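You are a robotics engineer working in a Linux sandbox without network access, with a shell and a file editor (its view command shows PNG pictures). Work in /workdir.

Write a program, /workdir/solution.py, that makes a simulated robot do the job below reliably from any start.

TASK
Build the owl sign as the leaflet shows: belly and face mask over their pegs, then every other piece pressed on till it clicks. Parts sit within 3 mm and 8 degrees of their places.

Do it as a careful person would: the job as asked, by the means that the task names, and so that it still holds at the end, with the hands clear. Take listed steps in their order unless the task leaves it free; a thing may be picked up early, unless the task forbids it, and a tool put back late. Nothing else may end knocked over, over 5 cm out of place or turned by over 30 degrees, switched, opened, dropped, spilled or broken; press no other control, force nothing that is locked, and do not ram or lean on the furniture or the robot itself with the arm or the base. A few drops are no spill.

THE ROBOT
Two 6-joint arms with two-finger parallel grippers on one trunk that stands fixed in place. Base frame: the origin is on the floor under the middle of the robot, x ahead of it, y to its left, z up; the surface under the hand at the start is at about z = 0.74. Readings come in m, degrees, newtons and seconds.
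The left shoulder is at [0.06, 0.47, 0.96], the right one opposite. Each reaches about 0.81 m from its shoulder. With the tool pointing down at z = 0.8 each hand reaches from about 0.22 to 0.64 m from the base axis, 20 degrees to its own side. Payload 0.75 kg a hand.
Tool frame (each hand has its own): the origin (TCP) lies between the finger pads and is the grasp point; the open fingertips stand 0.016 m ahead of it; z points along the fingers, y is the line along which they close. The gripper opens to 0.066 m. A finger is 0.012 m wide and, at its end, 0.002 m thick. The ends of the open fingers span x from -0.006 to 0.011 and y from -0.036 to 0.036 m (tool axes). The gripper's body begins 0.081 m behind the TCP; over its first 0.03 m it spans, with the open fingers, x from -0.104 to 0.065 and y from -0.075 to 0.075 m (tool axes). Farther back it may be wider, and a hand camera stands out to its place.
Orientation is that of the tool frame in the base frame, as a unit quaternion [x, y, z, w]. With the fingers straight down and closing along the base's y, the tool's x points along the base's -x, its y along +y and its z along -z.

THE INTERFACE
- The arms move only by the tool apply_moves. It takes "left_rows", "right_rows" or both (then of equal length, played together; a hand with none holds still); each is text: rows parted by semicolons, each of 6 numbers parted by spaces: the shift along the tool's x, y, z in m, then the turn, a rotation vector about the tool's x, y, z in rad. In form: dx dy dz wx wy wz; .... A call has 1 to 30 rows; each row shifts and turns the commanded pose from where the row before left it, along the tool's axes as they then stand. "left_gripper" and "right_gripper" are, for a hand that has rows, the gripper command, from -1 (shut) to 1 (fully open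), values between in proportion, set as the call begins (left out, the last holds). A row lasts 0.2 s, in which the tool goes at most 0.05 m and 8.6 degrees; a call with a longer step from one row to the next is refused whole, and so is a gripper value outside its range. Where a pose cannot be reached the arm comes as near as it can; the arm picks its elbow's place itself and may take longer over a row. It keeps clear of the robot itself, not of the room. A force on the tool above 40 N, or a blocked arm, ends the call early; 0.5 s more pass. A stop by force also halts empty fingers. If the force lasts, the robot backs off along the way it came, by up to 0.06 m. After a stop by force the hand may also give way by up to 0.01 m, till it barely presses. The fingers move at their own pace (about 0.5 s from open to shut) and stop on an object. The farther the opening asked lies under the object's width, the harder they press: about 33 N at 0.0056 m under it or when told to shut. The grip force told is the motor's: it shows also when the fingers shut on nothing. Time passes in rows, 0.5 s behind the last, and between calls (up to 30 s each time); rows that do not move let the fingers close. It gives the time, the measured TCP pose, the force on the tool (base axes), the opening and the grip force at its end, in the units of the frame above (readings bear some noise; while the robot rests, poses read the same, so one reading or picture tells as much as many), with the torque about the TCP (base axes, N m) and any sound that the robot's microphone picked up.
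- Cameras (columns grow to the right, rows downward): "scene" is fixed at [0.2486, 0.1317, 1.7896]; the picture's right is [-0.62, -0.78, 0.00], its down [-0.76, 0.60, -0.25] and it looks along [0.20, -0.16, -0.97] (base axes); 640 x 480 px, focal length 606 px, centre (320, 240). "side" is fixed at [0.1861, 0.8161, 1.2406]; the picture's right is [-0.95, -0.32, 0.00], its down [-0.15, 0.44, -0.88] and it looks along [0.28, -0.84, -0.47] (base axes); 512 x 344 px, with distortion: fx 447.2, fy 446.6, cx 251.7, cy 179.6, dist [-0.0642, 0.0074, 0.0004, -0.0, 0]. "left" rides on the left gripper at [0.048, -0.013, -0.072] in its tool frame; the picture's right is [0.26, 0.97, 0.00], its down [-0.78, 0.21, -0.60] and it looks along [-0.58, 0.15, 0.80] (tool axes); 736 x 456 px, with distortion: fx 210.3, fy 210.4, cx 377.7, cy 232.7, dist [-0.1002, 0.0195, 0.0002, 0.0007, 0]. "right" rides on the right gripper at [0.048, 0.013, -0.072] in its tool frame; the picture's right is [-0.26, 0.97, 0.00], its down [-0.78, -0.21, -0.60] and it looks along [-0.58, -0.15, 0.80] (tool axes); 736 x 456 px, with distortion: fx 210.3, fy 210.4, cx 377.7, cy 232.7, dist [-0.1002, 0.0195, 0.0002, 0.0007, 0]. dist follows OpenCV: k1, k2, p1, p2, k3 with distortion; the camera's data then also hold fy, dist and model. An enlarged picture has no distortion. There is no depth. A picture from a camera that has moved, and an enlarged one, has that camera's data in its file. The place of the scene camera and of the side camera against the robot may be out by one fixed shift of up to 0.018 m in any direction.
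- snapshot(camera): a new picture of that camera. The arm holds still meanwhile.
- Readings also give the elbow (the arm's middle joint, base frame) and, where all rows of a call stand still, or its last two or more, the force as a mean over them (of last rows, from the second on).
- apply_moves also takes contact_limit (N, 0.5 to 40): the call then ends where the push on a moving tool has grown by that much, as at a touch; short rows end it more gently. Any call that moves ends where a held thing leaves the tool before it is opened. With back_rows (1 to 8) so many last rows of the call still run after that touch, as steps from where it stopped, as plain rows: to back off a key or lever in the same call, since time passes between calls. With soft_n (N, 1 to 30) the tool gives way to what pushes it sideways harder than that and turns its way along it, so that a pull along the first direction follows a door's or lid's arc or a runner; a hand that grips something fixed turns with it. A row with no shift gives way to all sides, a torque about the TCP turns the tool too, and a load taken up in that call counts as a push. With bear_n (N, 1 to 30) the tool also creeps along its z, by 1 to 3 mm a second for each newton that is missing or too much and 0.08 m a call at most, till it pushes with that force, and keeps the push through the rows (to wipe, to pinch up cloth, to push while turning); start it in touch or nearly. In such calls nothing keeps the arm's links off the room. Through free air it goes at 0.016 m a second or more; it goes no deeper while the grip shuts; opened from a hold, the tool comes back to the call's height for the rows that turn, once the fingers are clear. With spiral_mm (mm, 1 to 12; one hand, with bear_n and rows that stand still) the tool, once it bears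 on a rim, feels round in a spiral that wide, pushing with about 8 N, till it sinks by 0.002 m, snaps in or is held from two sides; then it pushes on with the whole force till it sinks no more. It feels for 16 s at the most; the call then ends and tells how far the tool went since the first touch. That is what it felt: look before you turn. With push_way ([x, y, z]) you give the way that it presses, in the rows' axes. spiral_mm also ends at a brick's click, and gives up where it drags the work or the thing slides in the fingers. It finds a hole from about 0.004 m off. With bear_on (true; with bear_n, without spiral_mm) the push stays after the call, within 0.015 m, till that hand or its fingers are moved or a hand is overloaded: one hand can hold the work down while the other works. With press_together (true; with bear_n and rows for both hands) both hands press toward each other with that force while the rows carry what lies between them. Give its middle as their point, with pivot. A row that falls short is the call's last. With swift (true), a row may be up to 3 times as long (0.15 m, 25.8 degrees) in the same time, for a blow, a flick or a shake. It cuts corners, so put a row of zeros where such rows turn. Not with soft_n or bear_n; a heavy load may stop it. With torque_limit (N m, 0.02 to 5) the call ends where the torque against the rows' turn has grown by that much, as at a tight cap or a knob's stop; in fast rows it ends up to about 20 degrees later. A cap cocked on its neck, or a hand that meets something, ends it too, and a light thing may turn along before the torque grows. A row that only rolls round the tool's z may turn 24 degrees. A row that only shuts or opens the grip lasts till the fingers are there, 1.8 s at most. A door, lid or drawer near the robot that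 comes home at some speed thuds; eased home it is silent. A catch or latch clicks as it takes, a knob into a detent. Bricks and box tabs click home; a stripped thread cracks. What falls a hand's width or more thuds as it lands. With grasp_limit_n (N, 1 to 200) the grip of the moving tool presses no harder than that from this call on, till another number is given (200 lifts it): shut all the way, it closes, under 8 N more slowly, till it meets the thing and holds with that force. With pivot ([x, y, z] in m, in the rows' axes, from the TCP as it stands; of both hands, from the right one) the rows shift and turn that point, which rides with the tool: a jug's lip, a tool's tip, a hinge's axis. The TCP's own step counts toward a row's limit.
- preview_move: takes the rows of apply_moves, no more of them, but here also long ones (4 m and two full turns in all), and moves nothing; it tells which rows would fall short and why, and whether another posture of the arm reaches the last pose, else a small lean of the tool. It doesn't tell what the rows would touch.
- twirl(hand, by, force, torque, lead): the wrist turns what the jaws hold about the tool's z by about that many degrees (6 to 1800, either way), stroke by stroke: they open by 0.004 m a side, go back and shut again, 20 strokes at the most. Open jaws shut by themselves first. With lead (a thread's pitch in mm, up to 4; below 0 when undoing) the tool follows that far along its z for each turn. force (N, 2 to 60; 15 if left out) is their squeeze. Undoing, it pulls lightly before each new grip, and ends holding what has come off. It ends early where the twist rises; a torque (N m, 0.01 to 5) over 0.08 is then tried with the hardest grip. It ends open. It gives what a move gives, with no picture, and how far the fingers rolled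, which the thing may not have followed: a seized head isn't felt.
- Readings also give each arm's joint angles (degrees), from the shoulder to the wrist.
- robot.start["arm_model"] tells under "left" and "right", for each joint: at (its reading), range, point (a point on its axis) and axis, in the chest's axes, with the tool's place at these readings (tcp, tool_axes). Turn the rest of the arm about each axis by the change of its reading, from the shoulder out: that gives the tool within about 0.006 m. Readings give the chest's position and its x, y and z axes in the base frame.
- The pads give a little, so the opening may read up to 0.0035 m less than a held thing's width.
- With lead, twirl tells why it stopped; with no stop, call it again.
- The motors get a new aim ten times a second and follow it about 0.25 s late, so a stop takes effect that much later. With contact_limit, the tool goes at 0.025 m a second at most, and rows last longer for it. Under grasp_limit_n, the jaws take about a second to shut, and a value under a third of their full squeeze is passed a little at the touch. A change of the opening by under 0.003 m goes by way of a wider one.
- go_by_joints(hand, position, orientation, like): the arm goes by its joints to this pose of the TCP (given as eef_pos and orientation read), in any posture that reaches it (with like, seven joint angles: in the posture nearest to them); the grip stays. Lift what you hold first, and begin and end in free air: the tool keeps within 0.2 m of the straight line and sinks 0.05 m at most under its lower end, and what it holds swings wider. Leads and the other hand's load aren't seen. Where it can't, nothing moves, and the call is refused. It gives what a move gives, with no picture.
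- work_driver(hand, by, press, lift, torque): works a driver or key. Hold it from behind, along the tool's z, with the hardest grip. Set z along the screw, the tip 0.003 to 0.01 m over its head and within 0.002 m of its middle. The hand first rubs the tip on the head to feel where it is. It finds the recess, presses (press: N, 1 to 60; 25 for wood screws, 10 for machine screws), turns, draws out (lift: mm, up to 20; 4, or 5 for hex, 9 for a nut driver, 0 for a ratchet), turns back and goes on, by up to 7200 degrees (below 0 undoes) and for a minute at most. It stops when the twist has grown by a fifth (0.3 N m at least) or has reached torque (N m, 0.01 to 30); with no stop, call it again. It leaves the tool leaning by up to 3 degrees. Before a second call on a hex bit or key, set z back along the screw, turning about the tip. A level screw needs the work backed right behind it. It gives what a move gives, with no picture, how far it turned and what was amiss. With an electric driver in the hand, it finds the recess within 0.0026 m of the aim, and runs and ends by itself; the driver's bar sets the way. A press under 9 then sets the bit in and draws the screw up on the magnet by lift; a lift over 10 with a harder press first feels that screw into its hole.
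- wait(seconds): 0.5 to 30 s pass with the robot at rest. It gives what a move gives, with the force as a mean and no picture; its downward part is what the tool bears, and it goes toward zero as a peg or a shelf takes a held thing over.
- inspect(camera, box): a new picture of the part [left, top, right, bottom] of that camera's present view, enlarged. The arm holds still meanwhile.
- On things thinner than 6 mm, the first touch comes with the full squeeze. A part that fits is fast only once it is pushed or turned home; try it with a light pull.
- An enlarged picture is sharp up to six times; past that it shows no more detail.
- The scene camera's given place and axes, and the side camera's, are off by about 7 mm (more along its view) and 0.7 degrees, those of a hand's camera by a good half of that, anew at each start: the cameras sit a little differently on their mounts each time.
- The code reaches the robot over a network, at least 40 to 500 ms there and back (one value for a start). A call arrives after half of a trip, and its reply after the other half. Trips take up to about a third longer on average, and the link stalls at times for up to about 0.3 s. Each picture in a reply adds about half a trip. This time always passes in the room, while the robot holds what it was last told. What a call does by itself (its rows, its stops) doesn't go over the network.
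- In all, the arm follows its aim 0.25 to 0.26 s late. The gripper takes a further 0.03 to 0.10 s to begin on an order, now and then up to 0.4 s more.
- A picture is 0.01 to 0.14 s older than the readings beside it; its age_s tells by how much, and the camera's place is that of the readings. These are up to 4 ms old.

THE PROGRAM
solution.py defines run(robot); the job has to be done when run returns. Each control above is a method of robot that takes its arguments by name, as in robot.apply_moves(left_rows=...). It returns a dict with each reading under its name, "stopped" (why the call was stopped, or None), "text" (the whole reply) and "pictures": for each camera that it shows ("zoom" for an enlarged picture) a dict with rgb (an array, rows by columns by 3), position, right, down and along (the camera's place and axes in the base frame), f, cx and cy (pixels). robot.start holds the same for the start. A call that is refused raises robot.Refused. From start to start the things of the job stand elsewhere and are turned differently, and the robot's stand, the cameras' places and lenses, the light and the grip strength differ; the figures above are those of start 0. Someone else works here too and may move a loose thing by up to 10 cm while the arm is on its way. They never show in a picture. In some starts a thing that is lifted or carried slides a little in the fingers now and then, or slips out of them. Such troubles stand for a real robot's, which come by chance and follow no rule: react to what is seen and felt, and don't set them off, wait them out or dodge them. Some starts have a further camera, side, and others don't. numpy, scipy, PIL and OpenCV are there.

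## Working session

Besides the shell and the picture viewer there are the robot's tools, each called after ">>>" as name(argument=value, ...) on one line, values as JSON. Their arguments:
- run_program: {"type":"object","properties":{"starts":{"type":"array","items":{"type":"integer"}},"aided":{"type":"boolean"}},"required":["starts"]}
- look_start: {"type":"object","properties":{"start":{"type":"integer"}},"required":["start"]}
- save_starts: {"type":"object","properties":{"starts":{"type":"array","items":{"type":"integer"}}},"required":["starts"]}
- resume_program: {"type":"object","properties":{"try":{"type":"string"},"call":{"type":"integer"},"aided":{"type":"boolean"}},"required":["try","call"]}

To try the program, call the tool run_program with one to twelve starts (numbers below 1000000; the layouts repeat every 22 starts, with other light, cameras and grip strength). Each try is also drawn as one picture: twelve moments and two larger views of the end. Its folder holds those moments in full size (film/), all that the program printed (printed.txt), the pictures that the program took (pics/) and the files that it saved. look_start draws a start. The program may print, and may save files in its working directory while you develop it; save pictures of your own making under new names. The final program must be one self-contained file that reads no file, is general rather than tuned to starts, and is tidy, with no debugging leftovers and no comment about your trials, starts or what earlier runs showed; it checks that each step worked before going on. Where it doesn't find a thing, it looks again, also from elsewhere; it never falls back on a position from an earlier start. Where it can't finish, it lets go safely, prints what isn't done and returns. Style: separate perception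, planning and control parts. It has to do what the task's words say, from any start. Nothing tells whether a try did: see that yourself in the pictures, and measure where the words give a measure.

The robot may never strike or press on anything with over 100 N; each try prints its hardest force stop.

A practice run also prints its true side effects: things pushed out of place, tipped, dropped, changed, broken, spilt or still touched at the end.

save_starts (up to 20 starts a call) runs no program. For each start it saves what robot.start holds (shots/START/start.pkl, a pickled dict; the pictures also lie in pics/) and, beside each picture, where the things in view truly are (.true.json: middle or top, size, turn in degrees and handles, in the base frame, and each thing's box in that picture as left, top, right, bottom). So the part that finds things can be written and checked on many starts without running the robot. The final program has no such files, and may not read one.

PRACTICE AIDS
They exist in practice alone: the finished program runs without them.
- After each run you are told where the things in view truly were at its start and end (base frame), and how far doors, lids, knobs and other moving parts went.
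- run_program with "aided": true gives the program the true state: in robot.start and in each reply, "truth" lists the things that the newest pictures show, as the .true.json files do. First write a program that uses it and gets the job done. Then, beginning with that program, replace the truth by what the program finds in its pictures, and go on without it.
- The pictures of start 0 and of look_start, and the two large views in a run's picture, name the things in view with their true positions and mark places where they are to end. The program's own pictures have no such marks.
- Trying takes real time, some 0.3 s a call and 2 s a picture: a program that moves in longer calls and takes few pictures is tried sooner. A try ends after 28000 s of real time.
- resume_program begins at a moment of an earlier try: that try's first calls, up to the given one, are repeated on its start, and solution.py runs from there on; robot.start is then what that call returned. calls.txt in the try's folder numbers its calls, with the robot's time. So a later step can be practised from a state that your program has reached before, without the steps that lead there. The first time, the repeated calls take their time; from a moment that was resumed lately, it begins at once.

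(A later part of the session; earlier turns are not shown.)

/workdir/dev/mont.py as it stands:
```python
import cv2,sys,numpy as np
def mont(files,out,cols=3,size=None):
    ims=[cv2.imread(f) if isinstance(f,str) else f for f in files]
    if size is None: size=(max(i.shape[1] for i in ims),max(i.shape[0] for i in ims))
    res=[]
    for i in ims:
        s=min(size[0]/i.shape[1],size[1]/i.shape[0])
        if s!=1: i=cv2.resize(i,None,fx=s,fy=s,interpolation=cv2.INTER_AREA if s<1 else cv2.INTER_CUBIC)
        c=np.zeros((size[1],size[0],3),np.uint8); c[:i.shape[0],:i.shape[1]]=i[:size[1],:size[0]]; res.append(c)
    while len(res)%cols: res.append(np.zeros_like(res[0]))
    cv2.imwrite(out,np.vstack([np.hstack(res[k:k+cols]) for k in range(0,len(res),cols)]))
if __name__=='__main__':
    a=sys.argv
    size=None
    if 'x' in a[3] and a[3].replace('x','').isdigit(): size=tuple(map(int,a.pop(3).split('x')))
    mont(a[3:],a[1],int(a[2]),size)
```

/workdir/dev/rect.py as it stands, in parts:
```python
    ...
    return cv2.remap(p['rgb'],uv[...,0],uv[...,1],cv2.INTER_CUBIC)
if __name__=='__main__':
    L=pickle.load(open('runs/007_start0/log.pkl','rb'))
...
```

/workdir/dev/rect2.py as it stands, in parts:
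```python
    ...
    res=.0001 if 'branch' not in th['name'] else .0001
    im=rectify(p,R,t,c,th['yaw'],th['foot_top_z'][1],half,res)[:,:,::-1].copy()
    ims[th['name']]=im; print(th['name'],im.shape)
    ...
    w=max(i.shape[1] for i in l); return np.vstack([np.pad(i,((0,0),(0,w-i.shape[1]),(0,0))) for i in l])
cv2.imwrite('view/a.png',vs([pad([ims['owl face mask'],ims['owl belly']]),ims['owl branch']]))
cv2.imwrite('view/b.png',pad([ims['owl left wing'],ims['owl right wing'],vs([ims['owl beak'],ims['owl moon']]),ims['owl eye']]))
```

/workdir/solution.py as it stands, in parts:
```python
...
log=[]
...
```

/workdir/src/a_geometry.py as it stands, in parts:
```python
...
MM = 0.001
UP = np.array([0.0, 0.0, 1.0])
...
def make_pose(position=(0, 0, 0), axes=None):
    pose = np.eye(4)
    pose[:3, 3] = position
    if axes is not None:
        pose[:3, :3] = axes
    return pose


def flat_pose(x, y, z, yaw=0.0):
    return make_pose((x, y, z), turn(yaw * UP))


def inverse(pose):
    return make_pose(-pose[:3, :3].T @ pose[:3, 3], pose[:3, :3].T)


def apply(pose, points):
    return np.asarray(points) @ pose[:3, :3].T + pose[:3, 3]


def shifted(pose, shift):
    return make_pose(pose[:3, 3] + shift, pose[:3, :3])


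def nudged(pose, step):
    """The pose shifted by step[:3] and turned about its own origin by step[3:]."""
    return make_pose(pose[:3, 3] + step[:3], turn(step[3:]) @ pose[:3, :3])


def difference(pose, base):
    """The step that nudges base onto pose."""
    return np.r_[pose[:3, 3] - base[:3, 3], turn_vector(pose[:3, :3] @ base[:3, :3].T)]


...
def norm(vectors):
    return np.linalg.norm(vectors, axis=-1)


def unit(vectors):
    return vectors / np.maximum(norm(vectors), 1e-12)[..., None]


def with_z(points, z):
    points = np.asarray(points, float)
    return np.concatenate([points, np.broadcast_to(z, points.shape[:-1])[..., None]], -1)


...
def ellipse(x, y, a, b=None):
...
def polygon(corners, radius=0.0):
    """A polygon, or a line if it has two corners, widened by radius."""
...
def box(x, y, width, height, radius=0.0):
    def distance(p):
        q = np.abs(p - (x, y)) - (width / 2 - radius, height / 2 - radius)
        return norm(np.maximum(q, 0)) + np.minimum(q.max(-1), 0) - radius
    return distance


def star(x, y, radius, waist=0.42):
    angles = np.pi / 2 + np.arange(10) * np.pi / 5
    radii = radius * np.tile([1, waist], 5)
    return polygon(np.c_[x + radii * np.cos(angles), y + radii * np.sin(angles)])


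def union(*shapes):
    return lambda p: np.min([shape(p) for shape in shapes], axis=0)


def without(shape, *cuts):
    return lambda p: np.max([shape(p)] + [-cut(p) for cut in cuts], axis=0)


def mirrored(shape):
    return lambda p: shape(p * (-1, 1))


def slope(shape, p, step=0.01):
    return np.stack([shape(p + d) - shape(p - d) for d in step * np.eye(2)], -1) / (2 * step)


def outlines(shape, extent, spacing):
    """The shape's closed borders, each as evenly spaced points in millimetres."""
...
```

View /workdir/view/a.png

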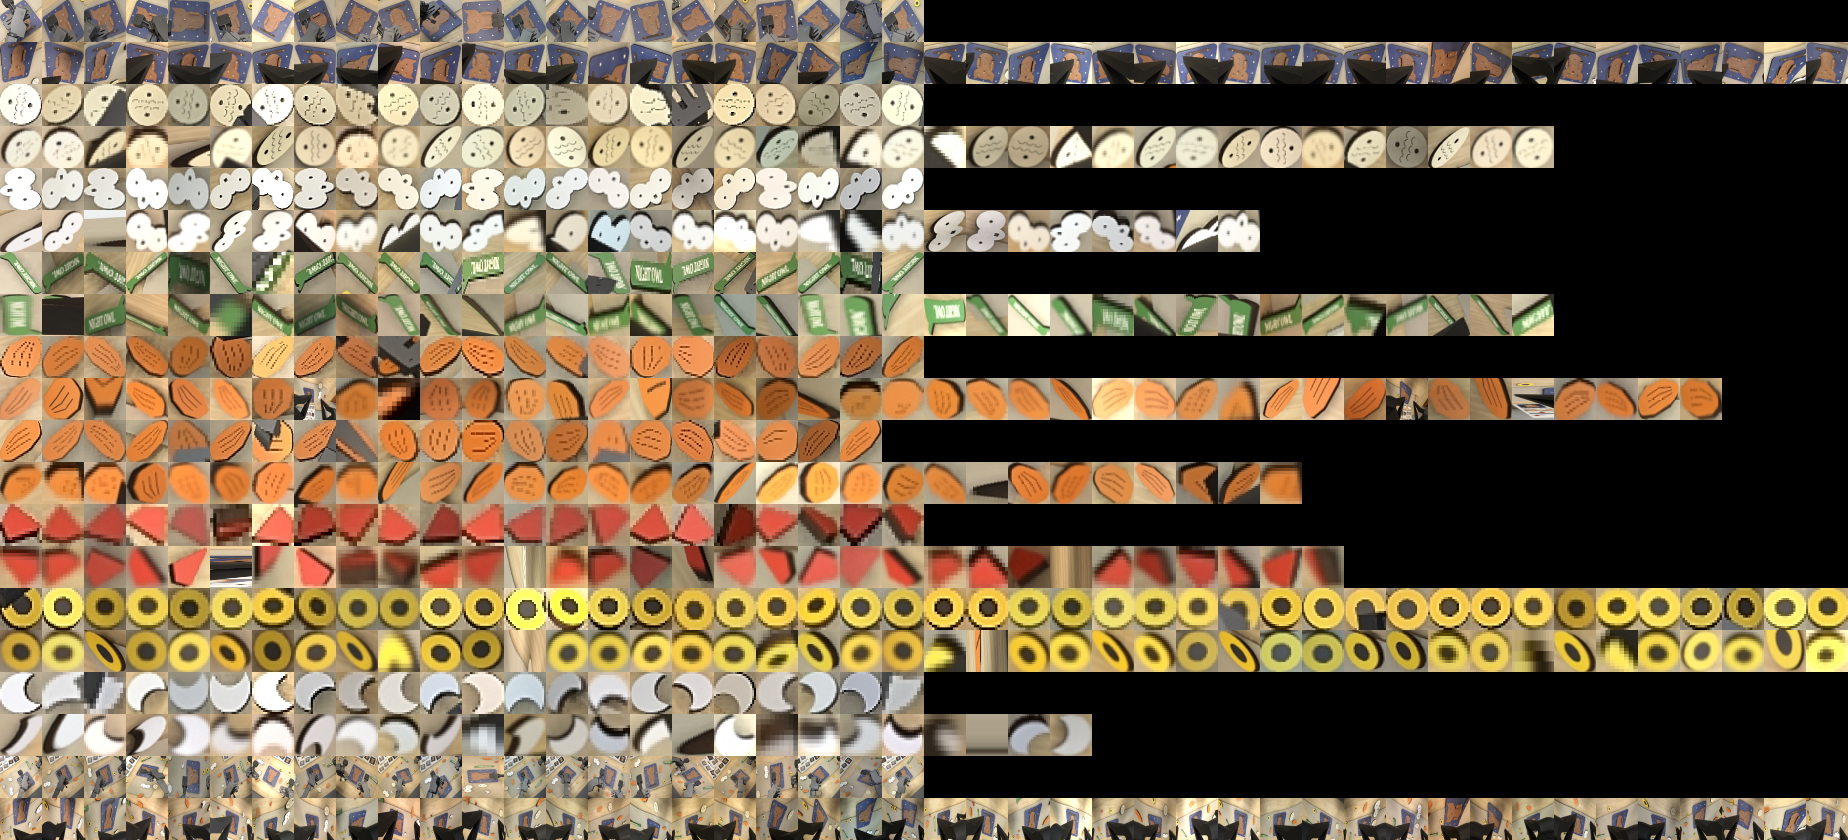

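```bash
cd /workdir; cat > src/c_vision.py <<'E'


# ----------------------------------------------------------------------------
# Perception: fitting the models to the edges in pictures
# ----------------------------------------------------------------------------

class View:
    """An enlarged picture, which has no distortion, and the pose of its camera."""

    def __init__(self, picture, pose=None):
        self.rgb = np.asarray(picture["rgb"], np.float32)
        self.height, self.width = self.rgb.shape[:2]
        self.focal = np.array([picture["f"], picture.get("fy", picture["f"])], float)
        self.centre = np.array([picture["cx"], picture["cy"]]) - 0.5
        axes = np.array([picture["right"], picture["down"], picture["along"]]).T
        self.given_pose = make_pose(picture["position"], Rotation.from_matrix(axes).as_matrix())
        self.pose = self.given_pose if pose is None else pose
        self.blocked = np.zeros(self.rgb.shape[:2], np.uint8)

    @property
    def eye(self):
        return self.pose[:3, 3]

    def project(self, points):
        local = (points - self.eye) @ self.pose[:3, :3]
        return self.centre + self.focal * local[..., :2] / np.maximum(local[..., 2:], 0.005)

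    def rays(self, pixels):
        return with_z((pixels - self.centre) / self.focal, 1.0) @ self.pose[:3, :3].T

    def on_level(self, pixels, z):
        """Where the rays through these pixels meet the level plane at height z."""
        rays = self.rays(pixels)
        return self.eye + rays * ((z - self.eye[2]) / np.minimum(rays[..., 2:], -0.05))

    def colours(self, pixels):
        pixels = np.asarray(pixels, np.float32)
        grid = pixels if pixels.ndim == 3 else pixels[:, None]
        found = cv2.remap(self.rgb, grid, None, cv2.INTER_LINEAR, borderMode=cv2.BORDER_REPLICATE)
        return found.reshape(pixels.shape[:-1] + (3,))

    def shows(self, pixels, blocked=None, margin=4):
        blocked = self.blocked if blocked is None else blocked
        limit = np.array([self.width, self.height]) - 1
        column, row = np.moveaxis(np.clip(np.rint(pixels), 0, limit).astype(int), -1, 0)
        return np.all((pixels > margin) & (pixels < limit - margin), -1) & (blocked[row, column] == 0)

    def cover(self, solids, margin=3):
        """The blocked pixels together with those behind these solids, each a lower and an upper ring."""
        blocked = np.zeros_like(self.blocked)
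        for rings in solids:
            lower, upper = np.clip(self.project(rings), -5000, 5000).round().astype(np.int32)
            for ring in (lower, upper):
                cv2.fillPoly(blocked, [ring], 1)
            for wall in np.stack([lower, upper, np.roll(upper, 1, 0), np.roll(lower, 1, 0)], 1):
                cv2.fillConvexPoly(blocked, wall, 1)
        return cv2.dilate(blocked, np.ones((2 * margin + 1,) * 2, np.uint8)) | self.blocked


def log_colour(rgb):
    return np.log(rgb + 14.0)


def likeness(colours, reference, shade):
    """From 0 to 1, how well log colours agree with a reference that may be shaded by this much."""
    gap = colours - reference
    brightness = gap.mean(-1)
    hue = norm(gap - brightness[..., None])
    return np.exp(-0.5 * ((hue / 0.17) ** 2 + (brightness / shade) ** 2))


class Edges:
    """Points of a model's outline and where one view shows them."""

    def __init__(self, view, blocked, model, pose, reach):
        self.view = view
        normals = model.normals @ pose[:3, :3].T
        sight = unit(view.eye - apply(pose, model.points))
        facing = np.sum(normals * sight, -1)
        points = model.points - (facing > 0)[:, None] * model.paint[:, None] * UP
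        world = apply(pose, points)
        pixels = view.project(world)
        tangents = view.project(world + MM * np.cross(pose[:3, 2], normals)) - pixels
        across = unit(tangents[:, ::-1] * (-1, 1))
        scale = view.focal[0] / np.maximum((world - view.eye) @ view.pose[:3, 2], 0.005)
        wall_shows = facing * model.wall * scale > 3.5
        keep = view.shows(pixels, blocked) & (~model.is_foot | wall_shows) & (sight @ pose[:3, 2] > 0.15)
        self.index = np.flatnonzero(keep)
        self.points, self.across, self.scale = points[keep], across[keep], scale[keep]
        self.is_foot = model.is_foot[keep]
        self.pixels, self.strength = pixels[keep], np.zeros(len(self.index))
        if len(self.index):
            self._search(model, self._face_colours(model, pose, blocked), reach)

    def _face_colours(self, model, pose, blocked):
        colours = []
        for face in model.faces:
            pixels = self.view.project(apply(pose, face.inner_points))
            pixels = pixels[self.view.shows(pixels, blocked)]
            colours.append(np.median(log_colour(self.view.colours(pixels)), 0) if len(pixels) else np.zeros(3))
        return np.array(colours)[model.face_index[self.index]]

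    def _search(self, model, face_colours, reach):
        """Along each normal, take the best step from the face's colour to any other."""
        reach = np.clip(reach * self.scale, 2.5, 45)[:, None]
        half = int(np.ceil(reach.max())) + 6
        steps = np.arange(-half, half + 1.0)
        line = self.pixels[:, None] + steps[:, None] * self.across[:, None]
        along = self.across[:, None, ::-1] * (-1, 1)
        profile = np.mean([self.view.colours(line + side * along) for side in (-1, 0, 1)], 0)
        logs = log_colour(profile)
        at = lambda values, offset: values[:, 6 + offset:len(steps) - 6 + offset]
        change = norm(np.gradient(profile, axis=1))
        like = likeness(logs, face_colours[:, None], model.shade)
        inside = np.maximum(at(like, -2), at(like, -3))
        outside = (at(like, 2) + at(like, 4) + at(like, 6)) / 3
        darkness = np.clip((face_colours.max() - at(logs, -2).max(-1)) / 0.8, 0, 1)
        brightening = at(logs, 2).mean(-1) > at(logs, -2).mean(-1)
        fitting = np.where(self.is_foot[:, None], darkness * brightening, inside * (1 - 0.7 * outside))
        contrast = norm(at(logs, 2) - at(logs, -2))
        peak = (at(change, 0) >= at(change, -1)) & (at(change, 0) > at(change, 1))
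        sharpness = at(change, 0) / (at(change, 0) + 5)
        score = fitting * peak * sharpness * np.minimum(contrast / 0.4, 1)
        offsets = steps[6:-6]
        best = np.argmax(score * np.exp(-0.7 * (offsets / reach) ** 2) * (np.abs(offsets) <= reach + 0.5), 1)
        rows = np.arange(len(best))
        before, middle, after = (at(change, k)[rows, best] for k in (-1, 0, 1))
        fraction = np.clip(0.5 * (before - after) / np.minimum(before - 2 * middle + after, -1e-6), -0.5, 0.5)
        self.strength = np.clip(score[rows, best] / 0.25 - 0.2, 0, 1)
        self.pixels = self.pixels + (offsets[best] + fraction)[:, None] * self.across

    def misses(self, pose):
        """How many pixels the outline lies outside the found edges at this pose."""
        return np.sum((self.view.project(apply(pose, self.points)) - self.pixels) * self.across, -1)


class Fit:
    """A pose, the share of the visible outline that confirms it, and its uncertainty."""

    def __init__(self, pose, support=0.0, count=0, error=np.inf, covariance=None):
        self.pose, self.support, self.count, self.error = pose, support, count, error
        self.covariance = np.eye(6) if covariance is None else covariance


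def fit_edges(model, views, pose, reach, leeway, solids=(), prior=None):
    """Refine a pose that is within reach of the truth.

    leeway holds the six standard deviations by which the pose is expected to differ from the prior.
    """
    prior = pose if prior is None else prior
    stiffness = np.diag(1 / np.square(leeway))
    blocked = [view.cover(solids) for view in views]
    probes = np.diag([1e-5] * 3 + [1e-4] * 3)
    reaches = [reach]
    while reaches[-1] > 0.8 * MM:
        reaches.append(reaches[-1] * 0.55)
    for reach in reaches + reaches[-1:]:
        edges = [Edges(view, mask, model, pose, reach) for view, mask in zip(views, blocked)]
        is_foot, scale, strength = (np.concatenate([getattr(e, name) for e in edges])
                                    for name in ("is_foot", "scale", "strength"))
        if np.sum(strength > 0.5) < 8:
            return Fit(pose)
        misses = lambda at: np.concatenate([e.misses(at) for e in edges])
        residual = misses(pose)
        jacobian = np.stack([(misses(nudged(pose, p)) - residual) / p.sum() for p in probes], 1)
        for width in (1.2, 0.7, 0.45):
            limit = np.maximum(width * np.minimum(reach * scale, 45), 1.3)
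            trust = strength * np.where(is_foot, 0.3, 1.0) * np.maximum(1 - (residual / limit) ** 2, 0) ** 2
            weight = trust / np.maximum(0.5, 0.25 * limit) ** 2
            normal = jacobian.T @ (weight[:, None] * jacobian) + stiffness
            step = -np.linalg.solve(normal, jacobian.T @ (weight * residual) + stiffness @ difference(pose, prior))
            pose = nudged(pose, step)
            residual = misses(pose)
    agrees = (np.abs(residual) < np.maximum(1.0, 0.25 * MM * scale)) & (strength > 0.3)
    tops = ~is_foot
    support = (np.sum(agrees & tops) + 0.3 * np.sum(agrees & is_foot)) / (tops.sum() + 0.3 * is_foot.sum())
    error = np.sqrt(np.sum(trust * residual ** 2) / max(trust.sum(), 1e-6))
    return Fit(pose, support, int(np.sum(agrees & tops)), error, np.linalg.inv(normal))
E
cat > dev/pmodels.py <<'E'
# parametric models for the model refinement
import sys,os,json
exec(open('/workdir/src/a_geometry.py').read()); exec(open('/workdir/src/c_vision.py').read())
class Face:
    def __init__(s,shape,top,bottom,paint,edge=None):
        s.shape,s.top,s.bottom,s.paint,s.edge=shape,top,bottom,paint,edge or shape
class Model:
    def __init__(s,faces,extent,spacing,shade,feet=True):
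        s.faces,s.shade=faces,shade
        P=[];N=[];F=[];paint=[];wall=[];foot=[]
        ax=np.arange(-extent,extent,2*spacing); G=np.stack(np.meshgrid(ax,ax),-1).reshape(-1,2)
        for k,f in enumerate(faces):
            f.inner_points=with_z(G[f.shape(G)<-2.5],f.top)*MM
            for j,b in enumerate(sorted(outlines(f.edge,extent,spacing),key=len,reverse=True)):
                n=slope(f.edge,b); ok=np.sum(unit(slope(f.edge,b+.5*n[:,::-1]*(-1,1)))*unit(slope(f.edge,b-.5*n[:,::-1]*(-1,1))),1)>.85
                b,n=b[ok],unit(n[ok])
                for isf in ((0,1) if feet and j==0 else (0,)):
                    P.append(with_z(b,f.bottom if isf else f.top)*MM);N.append(with_z(n,0.));F+=[k]*len(b)
                    paint+=[0 if isf else f.paint*MM]*len(b); wall+=[(f.top-f.bottom)*MM]*len(b); foot+=[bool(isf)]*len(b)
        s.points,s.normals,s.face_index,s.paint,s.wall,s.is_foot=np.vstack(P),np.vstack(N),np.array(F),np.array(paint),np.array(wall),np.array(foot)
PAR={
'plaque':dict(r=20,hb=2.5,hbar=2.5,pb=.5,pp=.5,hy=45,ha=64,hbb=42,by=-18,ba=50,bb=64,ex=64,ey=100,e2x=38.5,e2y=79,e3x=64,e3y=45,barx=-4,bary=-89,barw=131,barh=12,barr=5.9,
   s0x=-85.3,s0y=85.2,s0r=7,s1x=0,s1y=99.4,s1r=4,s2x=-88.6,s2y=20.2,s2r=5,s3x=90,s3y=12,s3r=6,s4x=-82.6,s4y=-50,s4r=6,s5x=85.8,s5y=-40,s5r=4,H=220,waist=.42),
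'mask':dict(x=29,r=26.5,my=-12,ma=17,mb=27,hr=3.3,sy=-22,sw=8.4,paint=.6),
'belly':dict(a=26,b=33,hy=16,hr=3.3,paint=.6),
'branch':dict(w=150,h=20,r=8,x0=55,y0=6,x1=70.5,y1=16.5,tr=4.5,paint=.6),
'wing':dict(r=6,x0=-6,y0=30.5,x1=2,y1=31.2,x2=11,y2=15,x3=11,y3=-10,x4=1,y4=-31,x5=-1,y5=-31,x6=-7.3,y6=-20,x7=-11,y7=11,paint=.6),
'beak':dict(r=1.2,ty=13.3,sx=10.3,sy=7.5,by=-13.3,paint=.6),
'eye':dict(r=18.5,pr=8.8,paint=.6),
'moon':dict(r=20,cx=-19,cy=6.5,cr=17,paint=.6),
}
if os.path.exists('/workdir/dev/par.json'):
    for k,v in json.load(open('/workdir/dev/par.json')).items(): PAR[k].update(v)
def faces(kind,p):
    class q: pass
    q.__dict__; q=type('q',(),p)
    if kind=='plaque':
        ear=polygon([(q.e2x,q.e2y),(q.ex,q.ey),(q.e3x,q.e3y)])
        body=union(ellipse(0,q.hy,q.ha,q.hbb),ellipse(0,q.by,q.ba,q.bb),ear,mirrored(ear))
        bar=box(q.barx,q.bary,q.barw,q.barh,q.barr); base=box(0,0,216,q.H,q.r)
        stars=[star(p[f's{i}x'],p[f's{i}y'],p[f's{i}r'],q.waist) for i in range(6)]
        sky=without(base,body,bar)
        return [Face(sky,0,-10,q.pp,base),Face(sky,0,0,0,lambda x:-union(*stars)(x)),Face(body,q.hb,0,q.pb),Face(bar,q.hbar,0,q.pb)]
    if kind=='mask': s=without(union(ellipse(q.x,0,q.r),ellipse(-q.x,0,q.r),ellipse(0,q.my,q.ma,q.mb)),ellipse(q.x,0,q.hr),ellipse(-q.x,0,q.hr),box(0,q.sy,q.sw,q.sw))
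    if kind=='belly': s=without(ellipse(0,0,q.a,q.b),ellipse(0,q.hy,q.hr),ellipse(0,-q.hy,q.hr))
    if kind=='branch': s=union(box(0,0,q.w,q.h,q.r),polygon([(q.x0,q.y0),(q.x1,q.y1)],q.tr))
    if kind in('wing','lwing'):
        s=polygon([(p[f'x{i}'],p[f'y{i}']) for i in range(8)],q.r)
        if kind=='lwing': s=mirrored(s)
    if kind=='beak': s=polygon([(0,q.ty),(q.sx,q.sy),(0,q.by),(-q.sx,q.sy)],q.r)
    if kind=='eye': s=without(ellipse(0,0,q.r),ellipse(0,0,q.pr))
    if kind=='moon': s=without(ellipse(0,0,q.r),ellipse(q.cx,q.cy,q.cr))
    return [Face(s,0,-10,q.paint)]
def model(kind):
    p=PAR['wing' if kind=='lwing' else kind]
    return Model(faces(kind,p),115,2.0,.7,False) if kind=='plaque' else Model(faces(kind,p),80,1.0,.35)
def draw(view,m,pose,blocked=None,reach=.001,im=None):
    if im is None: im=view.rgb.astype(np.uint8)[:,:,::-1].copy()
    e=Edges(view,view.blocked if blocked is None else blocked,m,pose,reach)
    r=e.misses(pose); px=view.project(apply(pose,e.points))
    for p,a,b,s in zip(px,r,e.strength,e.scale):
        cv2.circle(im,tuple(np.rint(p*16).astype(int).tolist()),16,(0,255,0) if abs(a)<max(1,.00025*s) and b>.3 else (0,0,255),-1,cv2.LINE_AA,4)
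    return im
E
cat > dev/t1.py <<'E'
import pickle,time
exec(open('dev/pmodels.py').read())
from mont import mont
np.set_printoptions(precision=2,suppress=True,linewidth=200)
M=model('plaque'); print(len(M.points))
ims=[];out=[]
for st in (0,10,17,20):
    L=pickle.load(open(f'runs/007_start{st}/log.pkl','rb'))
    th=[t for t in L[0]['truth'] if 'plaque' in t['name']][0]
    T0=flat_pose(th['centre'][0],th['centre'][1],.759,np.radians(th['yaw']))
    groups=[[r for r in L if r['cam']=='scene' and r['name']=='owl plaque']]
    H=[r for r in L if r['cam']=='left' and r['name']!='wide']
    groups+=[H[k:k+2] for k in range(0,8,2)]
    last=T0
    for g in groups:
        V=[View(r['pictures']['zoom']) for r in g]
        sc=g[0]['cam']=='scene'
        t=time.time(); best=None
        for dx,dy in((0,0),(1,0),(-1,0),(0,1),(0,-1),(1,1),(1,-1),(-1,1),(-1,-1)):
            f=fit_edges(M,V[:1],shifted(T0,[dx*.012,dy*.012,0]),.012,[.03]*3+[.02 if sc else .1]*3)
            if best is None or f.support>best.support: best=f
            if f.support>.65: break
        f=fit_edges(M,V,best.pose,.001,[.03]*3+[.02 if sc else .1]*3)
        d=difference(f.pose,T0)
        print(st,g[0]['cam'],'sup %.2f n %d err %.2f'%(f.support,f.count,f.error),d[:3]*1e3,np.degrees(d[3:]),'%.1fs'%(time.time()-t))
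        out.append((st,g,f.pose,f.support))
        if st==0: ims.append(draw(V[0],M,f.pose))
pickle.dump(out,open('dev/plq.pkl','wb'))
mont(ims[:4],'view/a.png',2)
E
python3 dev/t1.py
```

```text
952
0 scene sup 0.80 n 1832 err 0.34 [ 5.32 -5.57  8.46] [ 0.07 -0.02 -0.03] 0.4s
0 left sup 0.80 n 555 err 0.31 [ 1.1  -8.85  4.46] [-4.1   2.05  4.53] 0.9s
0 left sup 0.64 n 297 err 0.34 [-5.69 -8.17  0.66] [-4.8   2.17  3.84] 0.2s
0 left sup 0.83 n 351 err 0.38 [-2.96 -9.97  3.44] [-4.17  0.93  4.66] 0.1s
0 left sup 0.77 n 412 err 0.34 [ 2.22 -8.13  5.98] [-4.03  0.91  5.23] 0.2s
10 scene sup 0.85 n 2142 err 0.30 [ 8.75  0.12 15.71] [ 0.13 -0.67  0.4 ] 0.3s
10 left sup 0.28 n 228 err 0.37 [-5.23 -1.69 -5.21] [ 1.48 -2.64 -6.72] 1.3s
10 left sup 0.62 n 291 err 0.25 [ 3.79 -2.13 -3.36] [ 4.05 -1.48 -6.15] 0.5s
10 left sup 0.74 n 318 err 0.26 [ 1.18  2.18 -6.59] [ 2.66 -1.68 -6.61] 0.1s
10 left sup 0.75 n 456 err 0.37 [-4.37  0.09 -8.74] [ 3.42 -2.05 -7.06] 0.5s
17 scene sup 0.82 n 2171 err 0.29 [-21.97  -4.85   6.57] [-0.31  1.33 -0.26] 0.6s
17 left sup 0.68 n 501 err 0.37 [ 1.97  5.77 -2.02] [-2.31  3.45  2.6 ] 0.2s
17 left sup 0.55 n 322 err 0.37 [-5.3   4.82 -4.09] [-3.32  3.77  2.06] 1.4s
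17 left sup 0.62 n 202 err 0.29 [-3.85 -2.59  2.74] [-3.93  2.54  2.47] 1.1s
17 left sup 0.65 n 330 err 0.35 [4.84 0.38 2.34] [-2.92  1.83  3.27] 0.2s
20 scene sup 0.83 n 2342 err 0.29 [ 0.2  10.83 -2.2 ] [ 0.73  0.16 -0.3 ] 0.9s
20 left sup 0.26 n 207 err 0.28 [-2.57 -2.53 -5.85] [ 1.25 -1.75 -5.41] 1.5s
20 left sup 0.74 n 404 err 0.33 [11.35  2.27 -7.86] [ 5.74 -3.18 -4.33] 0.6s
20 left sup 0.39 n 148 err 0.20 [ 3.1  10.97 -1.  ] [ 0.21 -6.22 -2.72] 1.2s
20 left sup 0.31 n 153 err 0.26 [14.14 -3.17 15.18] [ 15.12   2.96 -11.81] 1.7s
```

View /workdir/view/a.png

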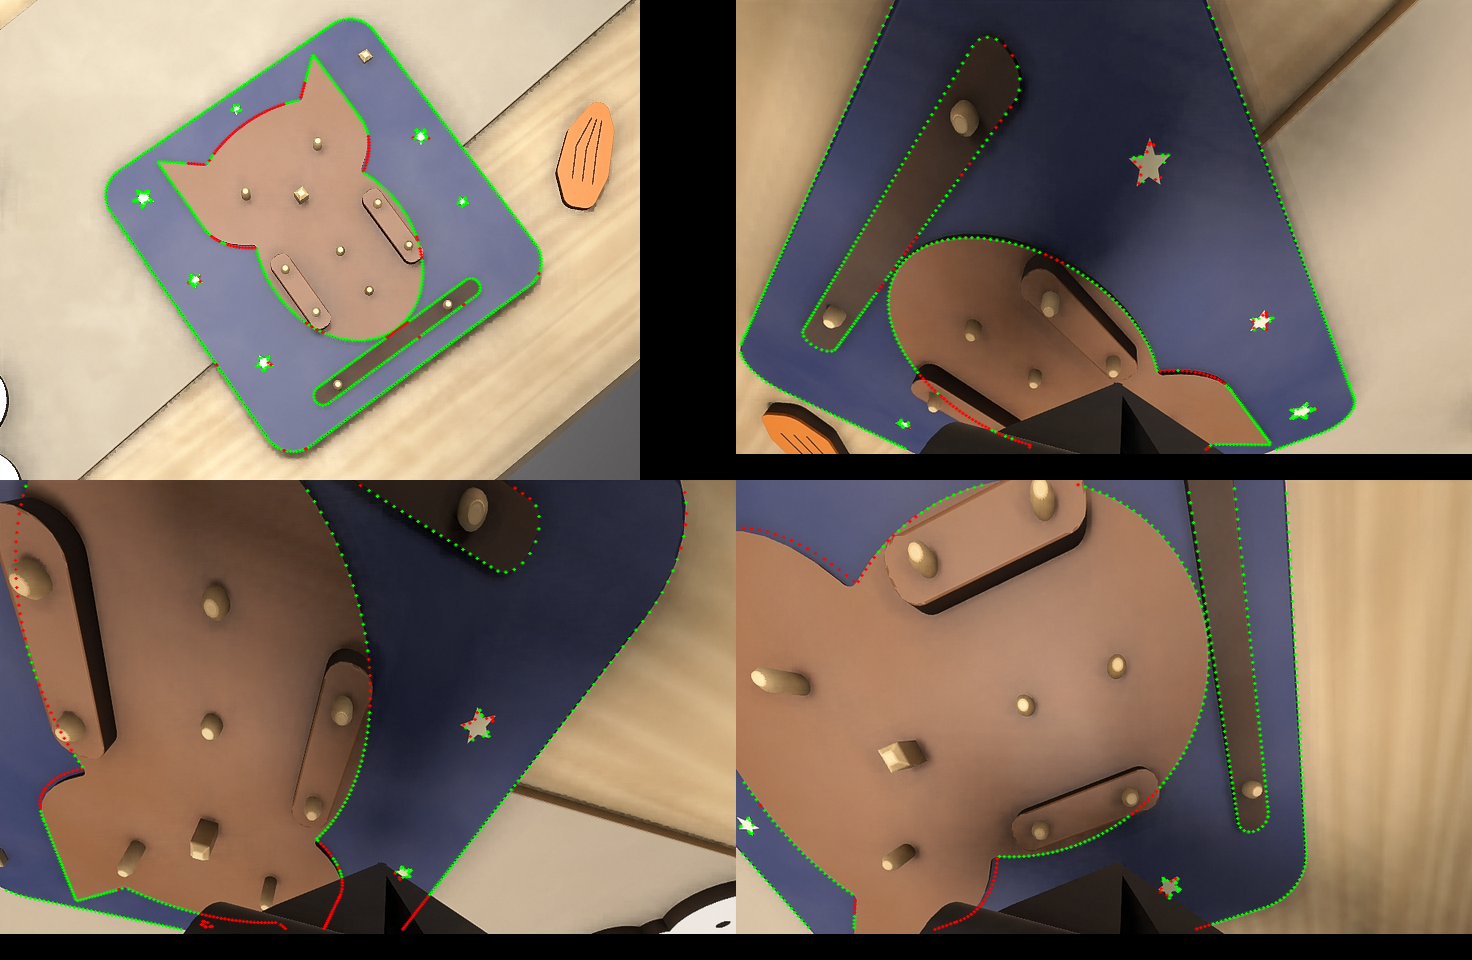

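```bash
cd /workdir; cat > dev/refine.py <<'E'
import pickle,time
exec(open('/workdir/dev/pmodels.py').read())
from scipy.optimize import least_squares
from scipy.sparse import lil_matrix
np.set_printoptions(precision=2,suppress=True,linewidth=200)
def refine(kind,data,names,reach=.0015,rounds=3,solids=lambda T:(),save=True):
    """data: list of [kind,views,pose,free dofs]"""
    p=PAR[kind]
    for rd in range(rounds):
        Ms={k:model(k) for k in set(d[0] for d in data)}
        obs=[]
        for k,V,T,free in data:
            M=Ms[k]; o=[]
            for v in V:
                e=Edges(v,v.cover(solids(T)),M,T,reach if rd==0 else reach*.5)
                ok=(e.strength>.5)&~e.is_foot
                idx=e.index[ok]
                facing=np.sum((M.normals[idx]@T[:3,:3].T)*(v.eye-apply(T,M.points[idx])),1)>0
                a=v.project(apply(T,M.points[idx]+MM*M.normals[idx]))-v.project(apply(T,M.points[idx]))
                o.append((np.repeat(v.eye[None],len(idx),0),v.rays(e.pixels[ok]),M.face_index[idx],facing,np.abs(np.sum(a*e.across[ok],1))))
            obs.append([np.concatenate(x) for x in zip(*o)])
        n=len(names); offs=np.cumsum([n]+[len(d[3]) for d in data])
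        def pose(x,i):
            s=np.zeros(6); s[data[i][3]]=x[offs[i]:offs[i+1]]; return nudged(data[i][2],s*[MM,MM,MM,.01,.01,.01])
        def res(x):
            q=dict(p); q.update(zip(names,x[:n])); F={k:faces(k,q) for k in Ms}; out=[]
            for i,(eye,ray,fi,facing,sc) in enumerate(obs):
                Ti=inverse(pose(x,i)); e=apply(Ti,eye)/MM; r=ray@Ti[:3,:3].T; d=np.zeros(len(e))
                for j,f in enumerate(F[data[i][0]]):
                    m=fi==j
                    z=f.top-facing[m]*f.paint
                    d[m]=f.edge(e[m,:2]+r[m,:2]*((z-e[m,2])/r[m,2])[:,None])
                out.append(d*np.minimum(sc,5))
            return np.concatenate(out+[(x[:n]-x0[:n])*.3])
        x0=np.r_[[p[k] for k in names],np.zeros(offs[-1]-n)]
        lens=np.cumsum([0]+[len(o[0]) for o in obs]); S=lil_matrix((lens[-1]+n,len(x0))); S[:,:n]=1
        for i in range(len(obs)): S[lens[i]:lens[i+1],offs[i]:offs[i+1]]=1
        from scipy.optimize._numdiff import approx_derivative,group_columns
        G=group_columns(S); x=x0.copy()
        for it in range(8):
            r=res(x); J=approx_derivative(res,x,method='2-point',abs_step=1e-3,sparsity=(S,G)).toarray()
            c=(2,1,.7,.5,.5,.5,.5,.5)[it]; w=1/(1+(r/c)**2)**2; w[-n:]=1
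            x-=np.linalg.solve(J.T@(w[:,None]*J)+1e-3*np.eye(len(x)),J.T@(w*r))
        r=res(x); p.update(zip(names,map(float,x[:n])))
        for i in range(len(data)): data[i][2]=pose(x,i)
    print(kind,'mad px %.2f'%(1.48*np.median(abs(r))),'out %.2f'%np.mean(abs(r)>1),{k:round(p[k],2) for k in names})
    if save: json.dump(PAR,open('/workdir/dev/par.json','w'))
def slab(shape,lo,hi,ext=115):
    b=max(outlines(shape,ext,3),key=len); return np.array([with_z(b,lo),with_z(b,hi)])*MM
PADS=[slab(box(s*37.5,-26,14,56,6),0,11) for s in(-1,1)]
if __name__=='__main__':
    D=pickle.load(open('dev/plq.pkl','rb'))
    data=[['plaque',[View(r['pictures']['zoom']) for r in g],T,list(range(6))] for st,g,T,sup in D if sup>.5]
    refine('plaque',data,[k for k in PAR['plaque'] if k not in('e3x',)],rounds=3,solids=lambda T:[apply(T,s) for s in PADS])
    pickle.dump([(d[1],d[2]) for d in data],open('dev/plq2.pkl','wb'))
    # pieces, in the scene cameras as corrected by the plaque
    KIND={'owl belly':'belly','owl face mask':'mask','owl branch':'branch','owl right wing':'wing','owl left wing':'lwing','owl beak':'beak','owl eye':'eye','owl moon':'moon'}
    OFF={'mask':(0,6.25),'branch':(0,-5.5),'moon':(-2,0)}
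    sets={}; Ms={k:model(k) for k in KIND.values()}
    good=[d for d in D if d[3]>.5]
    for (st,g,_,_),d in zip(good,data):
        if g[0]['cam']!='scene': continue
        L=pickle.load(open(f'runs/007_start{st}/log.pkl','rb')); truth=L[0]['truth']
        th=[t for t in truth if 'plaque' in t['name']][0]
        C=flat_pose(th['centre'][0],th['centre'][1],.759,np.radians(th['yaw']))@inverse(d[2])
        zs=[r for r in L if r['cam']=='scene' and r['name'] not in('wide','owl plaque')]
        for r,t in zip(zs,[t for t in truth if t['name'] in KIND]):
            if t['tilt']: continue
            k=KIND[t['name']]; v=View(r['pictures']['zoom']); v.pose=C@v.pose
            T=flat_pose(*t['centre'][:2],t['foot_top_z'][1],np.radians(t['yaw']))@flat_pose(*np.array(OFF.get(k,(0,0)))*MM,0)
            f=fit_edges(Ms[k],[v],T,.005,[.01,.01,1e-5,1e-4,1e-4,.1])
            if f.support<.3: print('skip',st,k,f.support); continue
            sets.setdefault(k.replace('lwing','wing'),[]).append([k,[v],f.pose,[0,1,5] if k!='eye' else [0,1]])
    for k,dd in sets.items():
        fixed={'wing':('y4','x0'),'beak':(),'branch':('y0',)}.get(k,())
        refine(k,dd,[n for n in PAR[k] if n not in fixed])
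    pickle.dump(sets,open('dev/partsets.pkl','wb'))
E
time python3 dev/refine.py
```

```text
plaque mad px 0.13 out 0.05 {'r': 20.27, 'hb': 3.08, 'hbar': 3.05, 'pb': 0.09, 'pp': -3.02, 'hy': 46.02, 'ha': 63.89, 'hbb': 39.95, 'by': -17.93, 'ba': 49.91, 'bb': 64.01, 'ex': 64.0, 'ey': 100.01, 'e2x': 39.29, 'e2y': 78.24, 'e3y': 44.41, 'barx': -4.02, 'bary': -89.04, 'barw': 130.1, 'barh': 12.02, 'barr': 5.21, 's0x': -85.01, 's0y': 85.07, 's0r': 7.28, 's1x': 0.02, 's1y': 99.07, 's1r': 4.23, 's2x': -88.02, 's2y': 20.03, 's2r': 5.24, 's3x': 90.05, 's3y': 12.02, 's3r': 6.27, 's4x': -82.02, 's4y': -49.99, 's4r': 6.24, 's5x': 86.03, 's5y': -40.01, 's5r': 4.3, 'H': 220.02, 'waist': 0.43}
belly mad px 0.08 out 0.00 {'a': 26.0, 'b': 32.98, 'hy': 16.0, 'hr': 3.33, 'paint': 0.1}
mask mad px 0.08 out 0.00 {'x': 29.0, 'r': 26.49, 'my': -12.01, 'ma': 17.0, 'mb': 26.99, 'hr': 3.32, 'sy': -22.02, 'sw': 8.32, 'paint': 0.18}
branch mad px 0.07 out 0.01 {'w': 150.11, 'h': 20.11, 'r': 8.19, 'x0': 53.83, 'x1': 70.01, 'y1': 17.03, 'tr': 4.02, 'paint': 0.04}
wing mad px 0.12 out 0.00 {'r': 8.03, 'y0': 26.98, 'x1': 0.21, 'y1': 27.77, 'x2': 8.12, 'y2': 13.61, 'x3': 8.32, 'y3': -12.89, 'x4': 0.02, 'x5': -0.04, 'y5': -30.87, 'x6': -5.72, 'y6': -20.42, 'x7': -9.6, 'y7': 9.0, 'paint': 0.44}
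beak mad px 0.04 out 0.01 {'r': 1.69, 'ty': 12.84, 'sx': 9.92, 'sy': 7.69, 'by': -13.04, 'paint': 0.26}
eye mad px 0.16 out 0.00 {'r': 18.49, 'pr': 8.98, 'paint': 0.06}
moon mad px 0.09 out 0.00 {'r': 19.99, 'cx': -16.72, 'cy': 5.71, 'cr': 16.43, 'paint': 0.13}
real	3m6.016s
user	3m9.110s
sys	0m4.559s
```

```bash
cd /workdir; cat > dev/pegs.py <<'E'
import pickle
exec(open('/workdir/dev/pmodels.py').read())
from scipy.optimize import minimize
from mont import mont
np.set_printoptions(precision=2,suppress=True,linewidth=200)
D=pickle.load(open('dev/plq2.pkl','rb'))
pegs={'eyeL':(-29,47,20),'eyeR':(29,47,20),'beak':(0,25,20),'b1':(0,-20,11),'b2':(0,-52,11),'wL1':(-37,-9,19),'wL2':(-37,-44,19),'wR1':(37,-9,19),'wR2':(37,-44,19),'br1':(-52,-89,11),'br2':(37,-89,11),'moon':(92,78,8)}
a=np.linspace(0,2*np.pi,16,endpoint=False); C=np.c_[np.cos(a),np.sin(a),0*a]
tiles=[]
for n,p in pegs.items():
    r=1.9 if n in('beak','moon') else 1.4
    VS=[(v,T) for V,T in D for v in V if v.shows(v.project(apply(T,np.array([p])*MM)),margin=40)[0] and v.focal[0]/norm(v.eye-apply(T,np.array(p)*MM))>2500]
    def score(x):
        s=0
        for v,T in VS:
            f=lambda k: v.colours(v.project(apply(T,(x+C*r*k)*MM)))[:,1:].mean()
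            s+=np.log((f(.4)+f(.75))/(f(1.3)+f(1.6)))
        return -s/len(VS)
    g=[np.array(p)+[dx,dy,dz] for dx in(-1,0,1) for dy in(-1,0,1) for dz in np.arange(-5,5.1,1)]
    x=min(g,key=score); x=minimize(score,x,method='Nelder-Mead',options=dict(xatol=.01,fatol=1e-4,initial_simplex=x+np.vstack([np.zeros(3),np.eye(3)*.4]))).x
    print(n,x,len(VS),round(score(x),2))
    # the most oblique sharp view, seen upright
    v,T=max(VS,key=lambda vt:(lambda e:vt[0].focal[0]/norm(e)*norm(e[:2])/norm(e))(apply(inverse(vt[1]),vt[0].eye)-x*MM))
    e=apply(inverse(T),v.eye)/MM-x; s=unit(np.cross(UP,e))
    U,Z=np.meshgrid(np.arange(-7,7,.05),np.arange(24,-4,-.05))
    im=v.colours(v.project(apply(T,(np.r_[x[:2],0]+U[...,None]*s+Z[...,None]*UP)*MM))).astype(np.uint8)[:,:,::-1].copy()
    for z in range(0,24,1): cv2.line(im,(0,(24-z)*20),(25 if z%5==0 else 8,(24-z)*20),(255,255,255),1)
    for u in(-3,3): cv2.line(im,(140+u*20,0),(140+u*20,560),(0,255,0),1)
    cv2.putText(im,n,(30,20),0,.6,(255,255,255)); tiles.append(im)
mont([tiles[k] for k in(0,2,3,5,9,11)],'view/a.png',6)
E
python3 dev/pegs.py
```

```text
eyeL [-28.98  46.05  20.49] 12 -0.49
eyeR [29.01 45.99 20.85] 10 -0.48
beak [ 0.12 24.09 21.05] 19 -0.36
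b1 [ -0.   -19.95  10.66] 26 -0.61
b2 [  0.01 -51.99  10.55] 15 -0.63
wL1 [-36.98  -9.97  20.64] 21 -0.49
wL2 [-37.   -44.01  20.7 ] 14 -0.5
wR1 [36.95 -9.93 20.76] 20 -0.47
wR2 [ 36.97 -43.92  20.88] 14 -0.48
br1 [-51.95 -89.06  10.78] 8 -0.59
br2 [ 36.09 -88.97  11.11] 7 -0.58
moon [91.88 77.99  8.76] 4 -0.39
```

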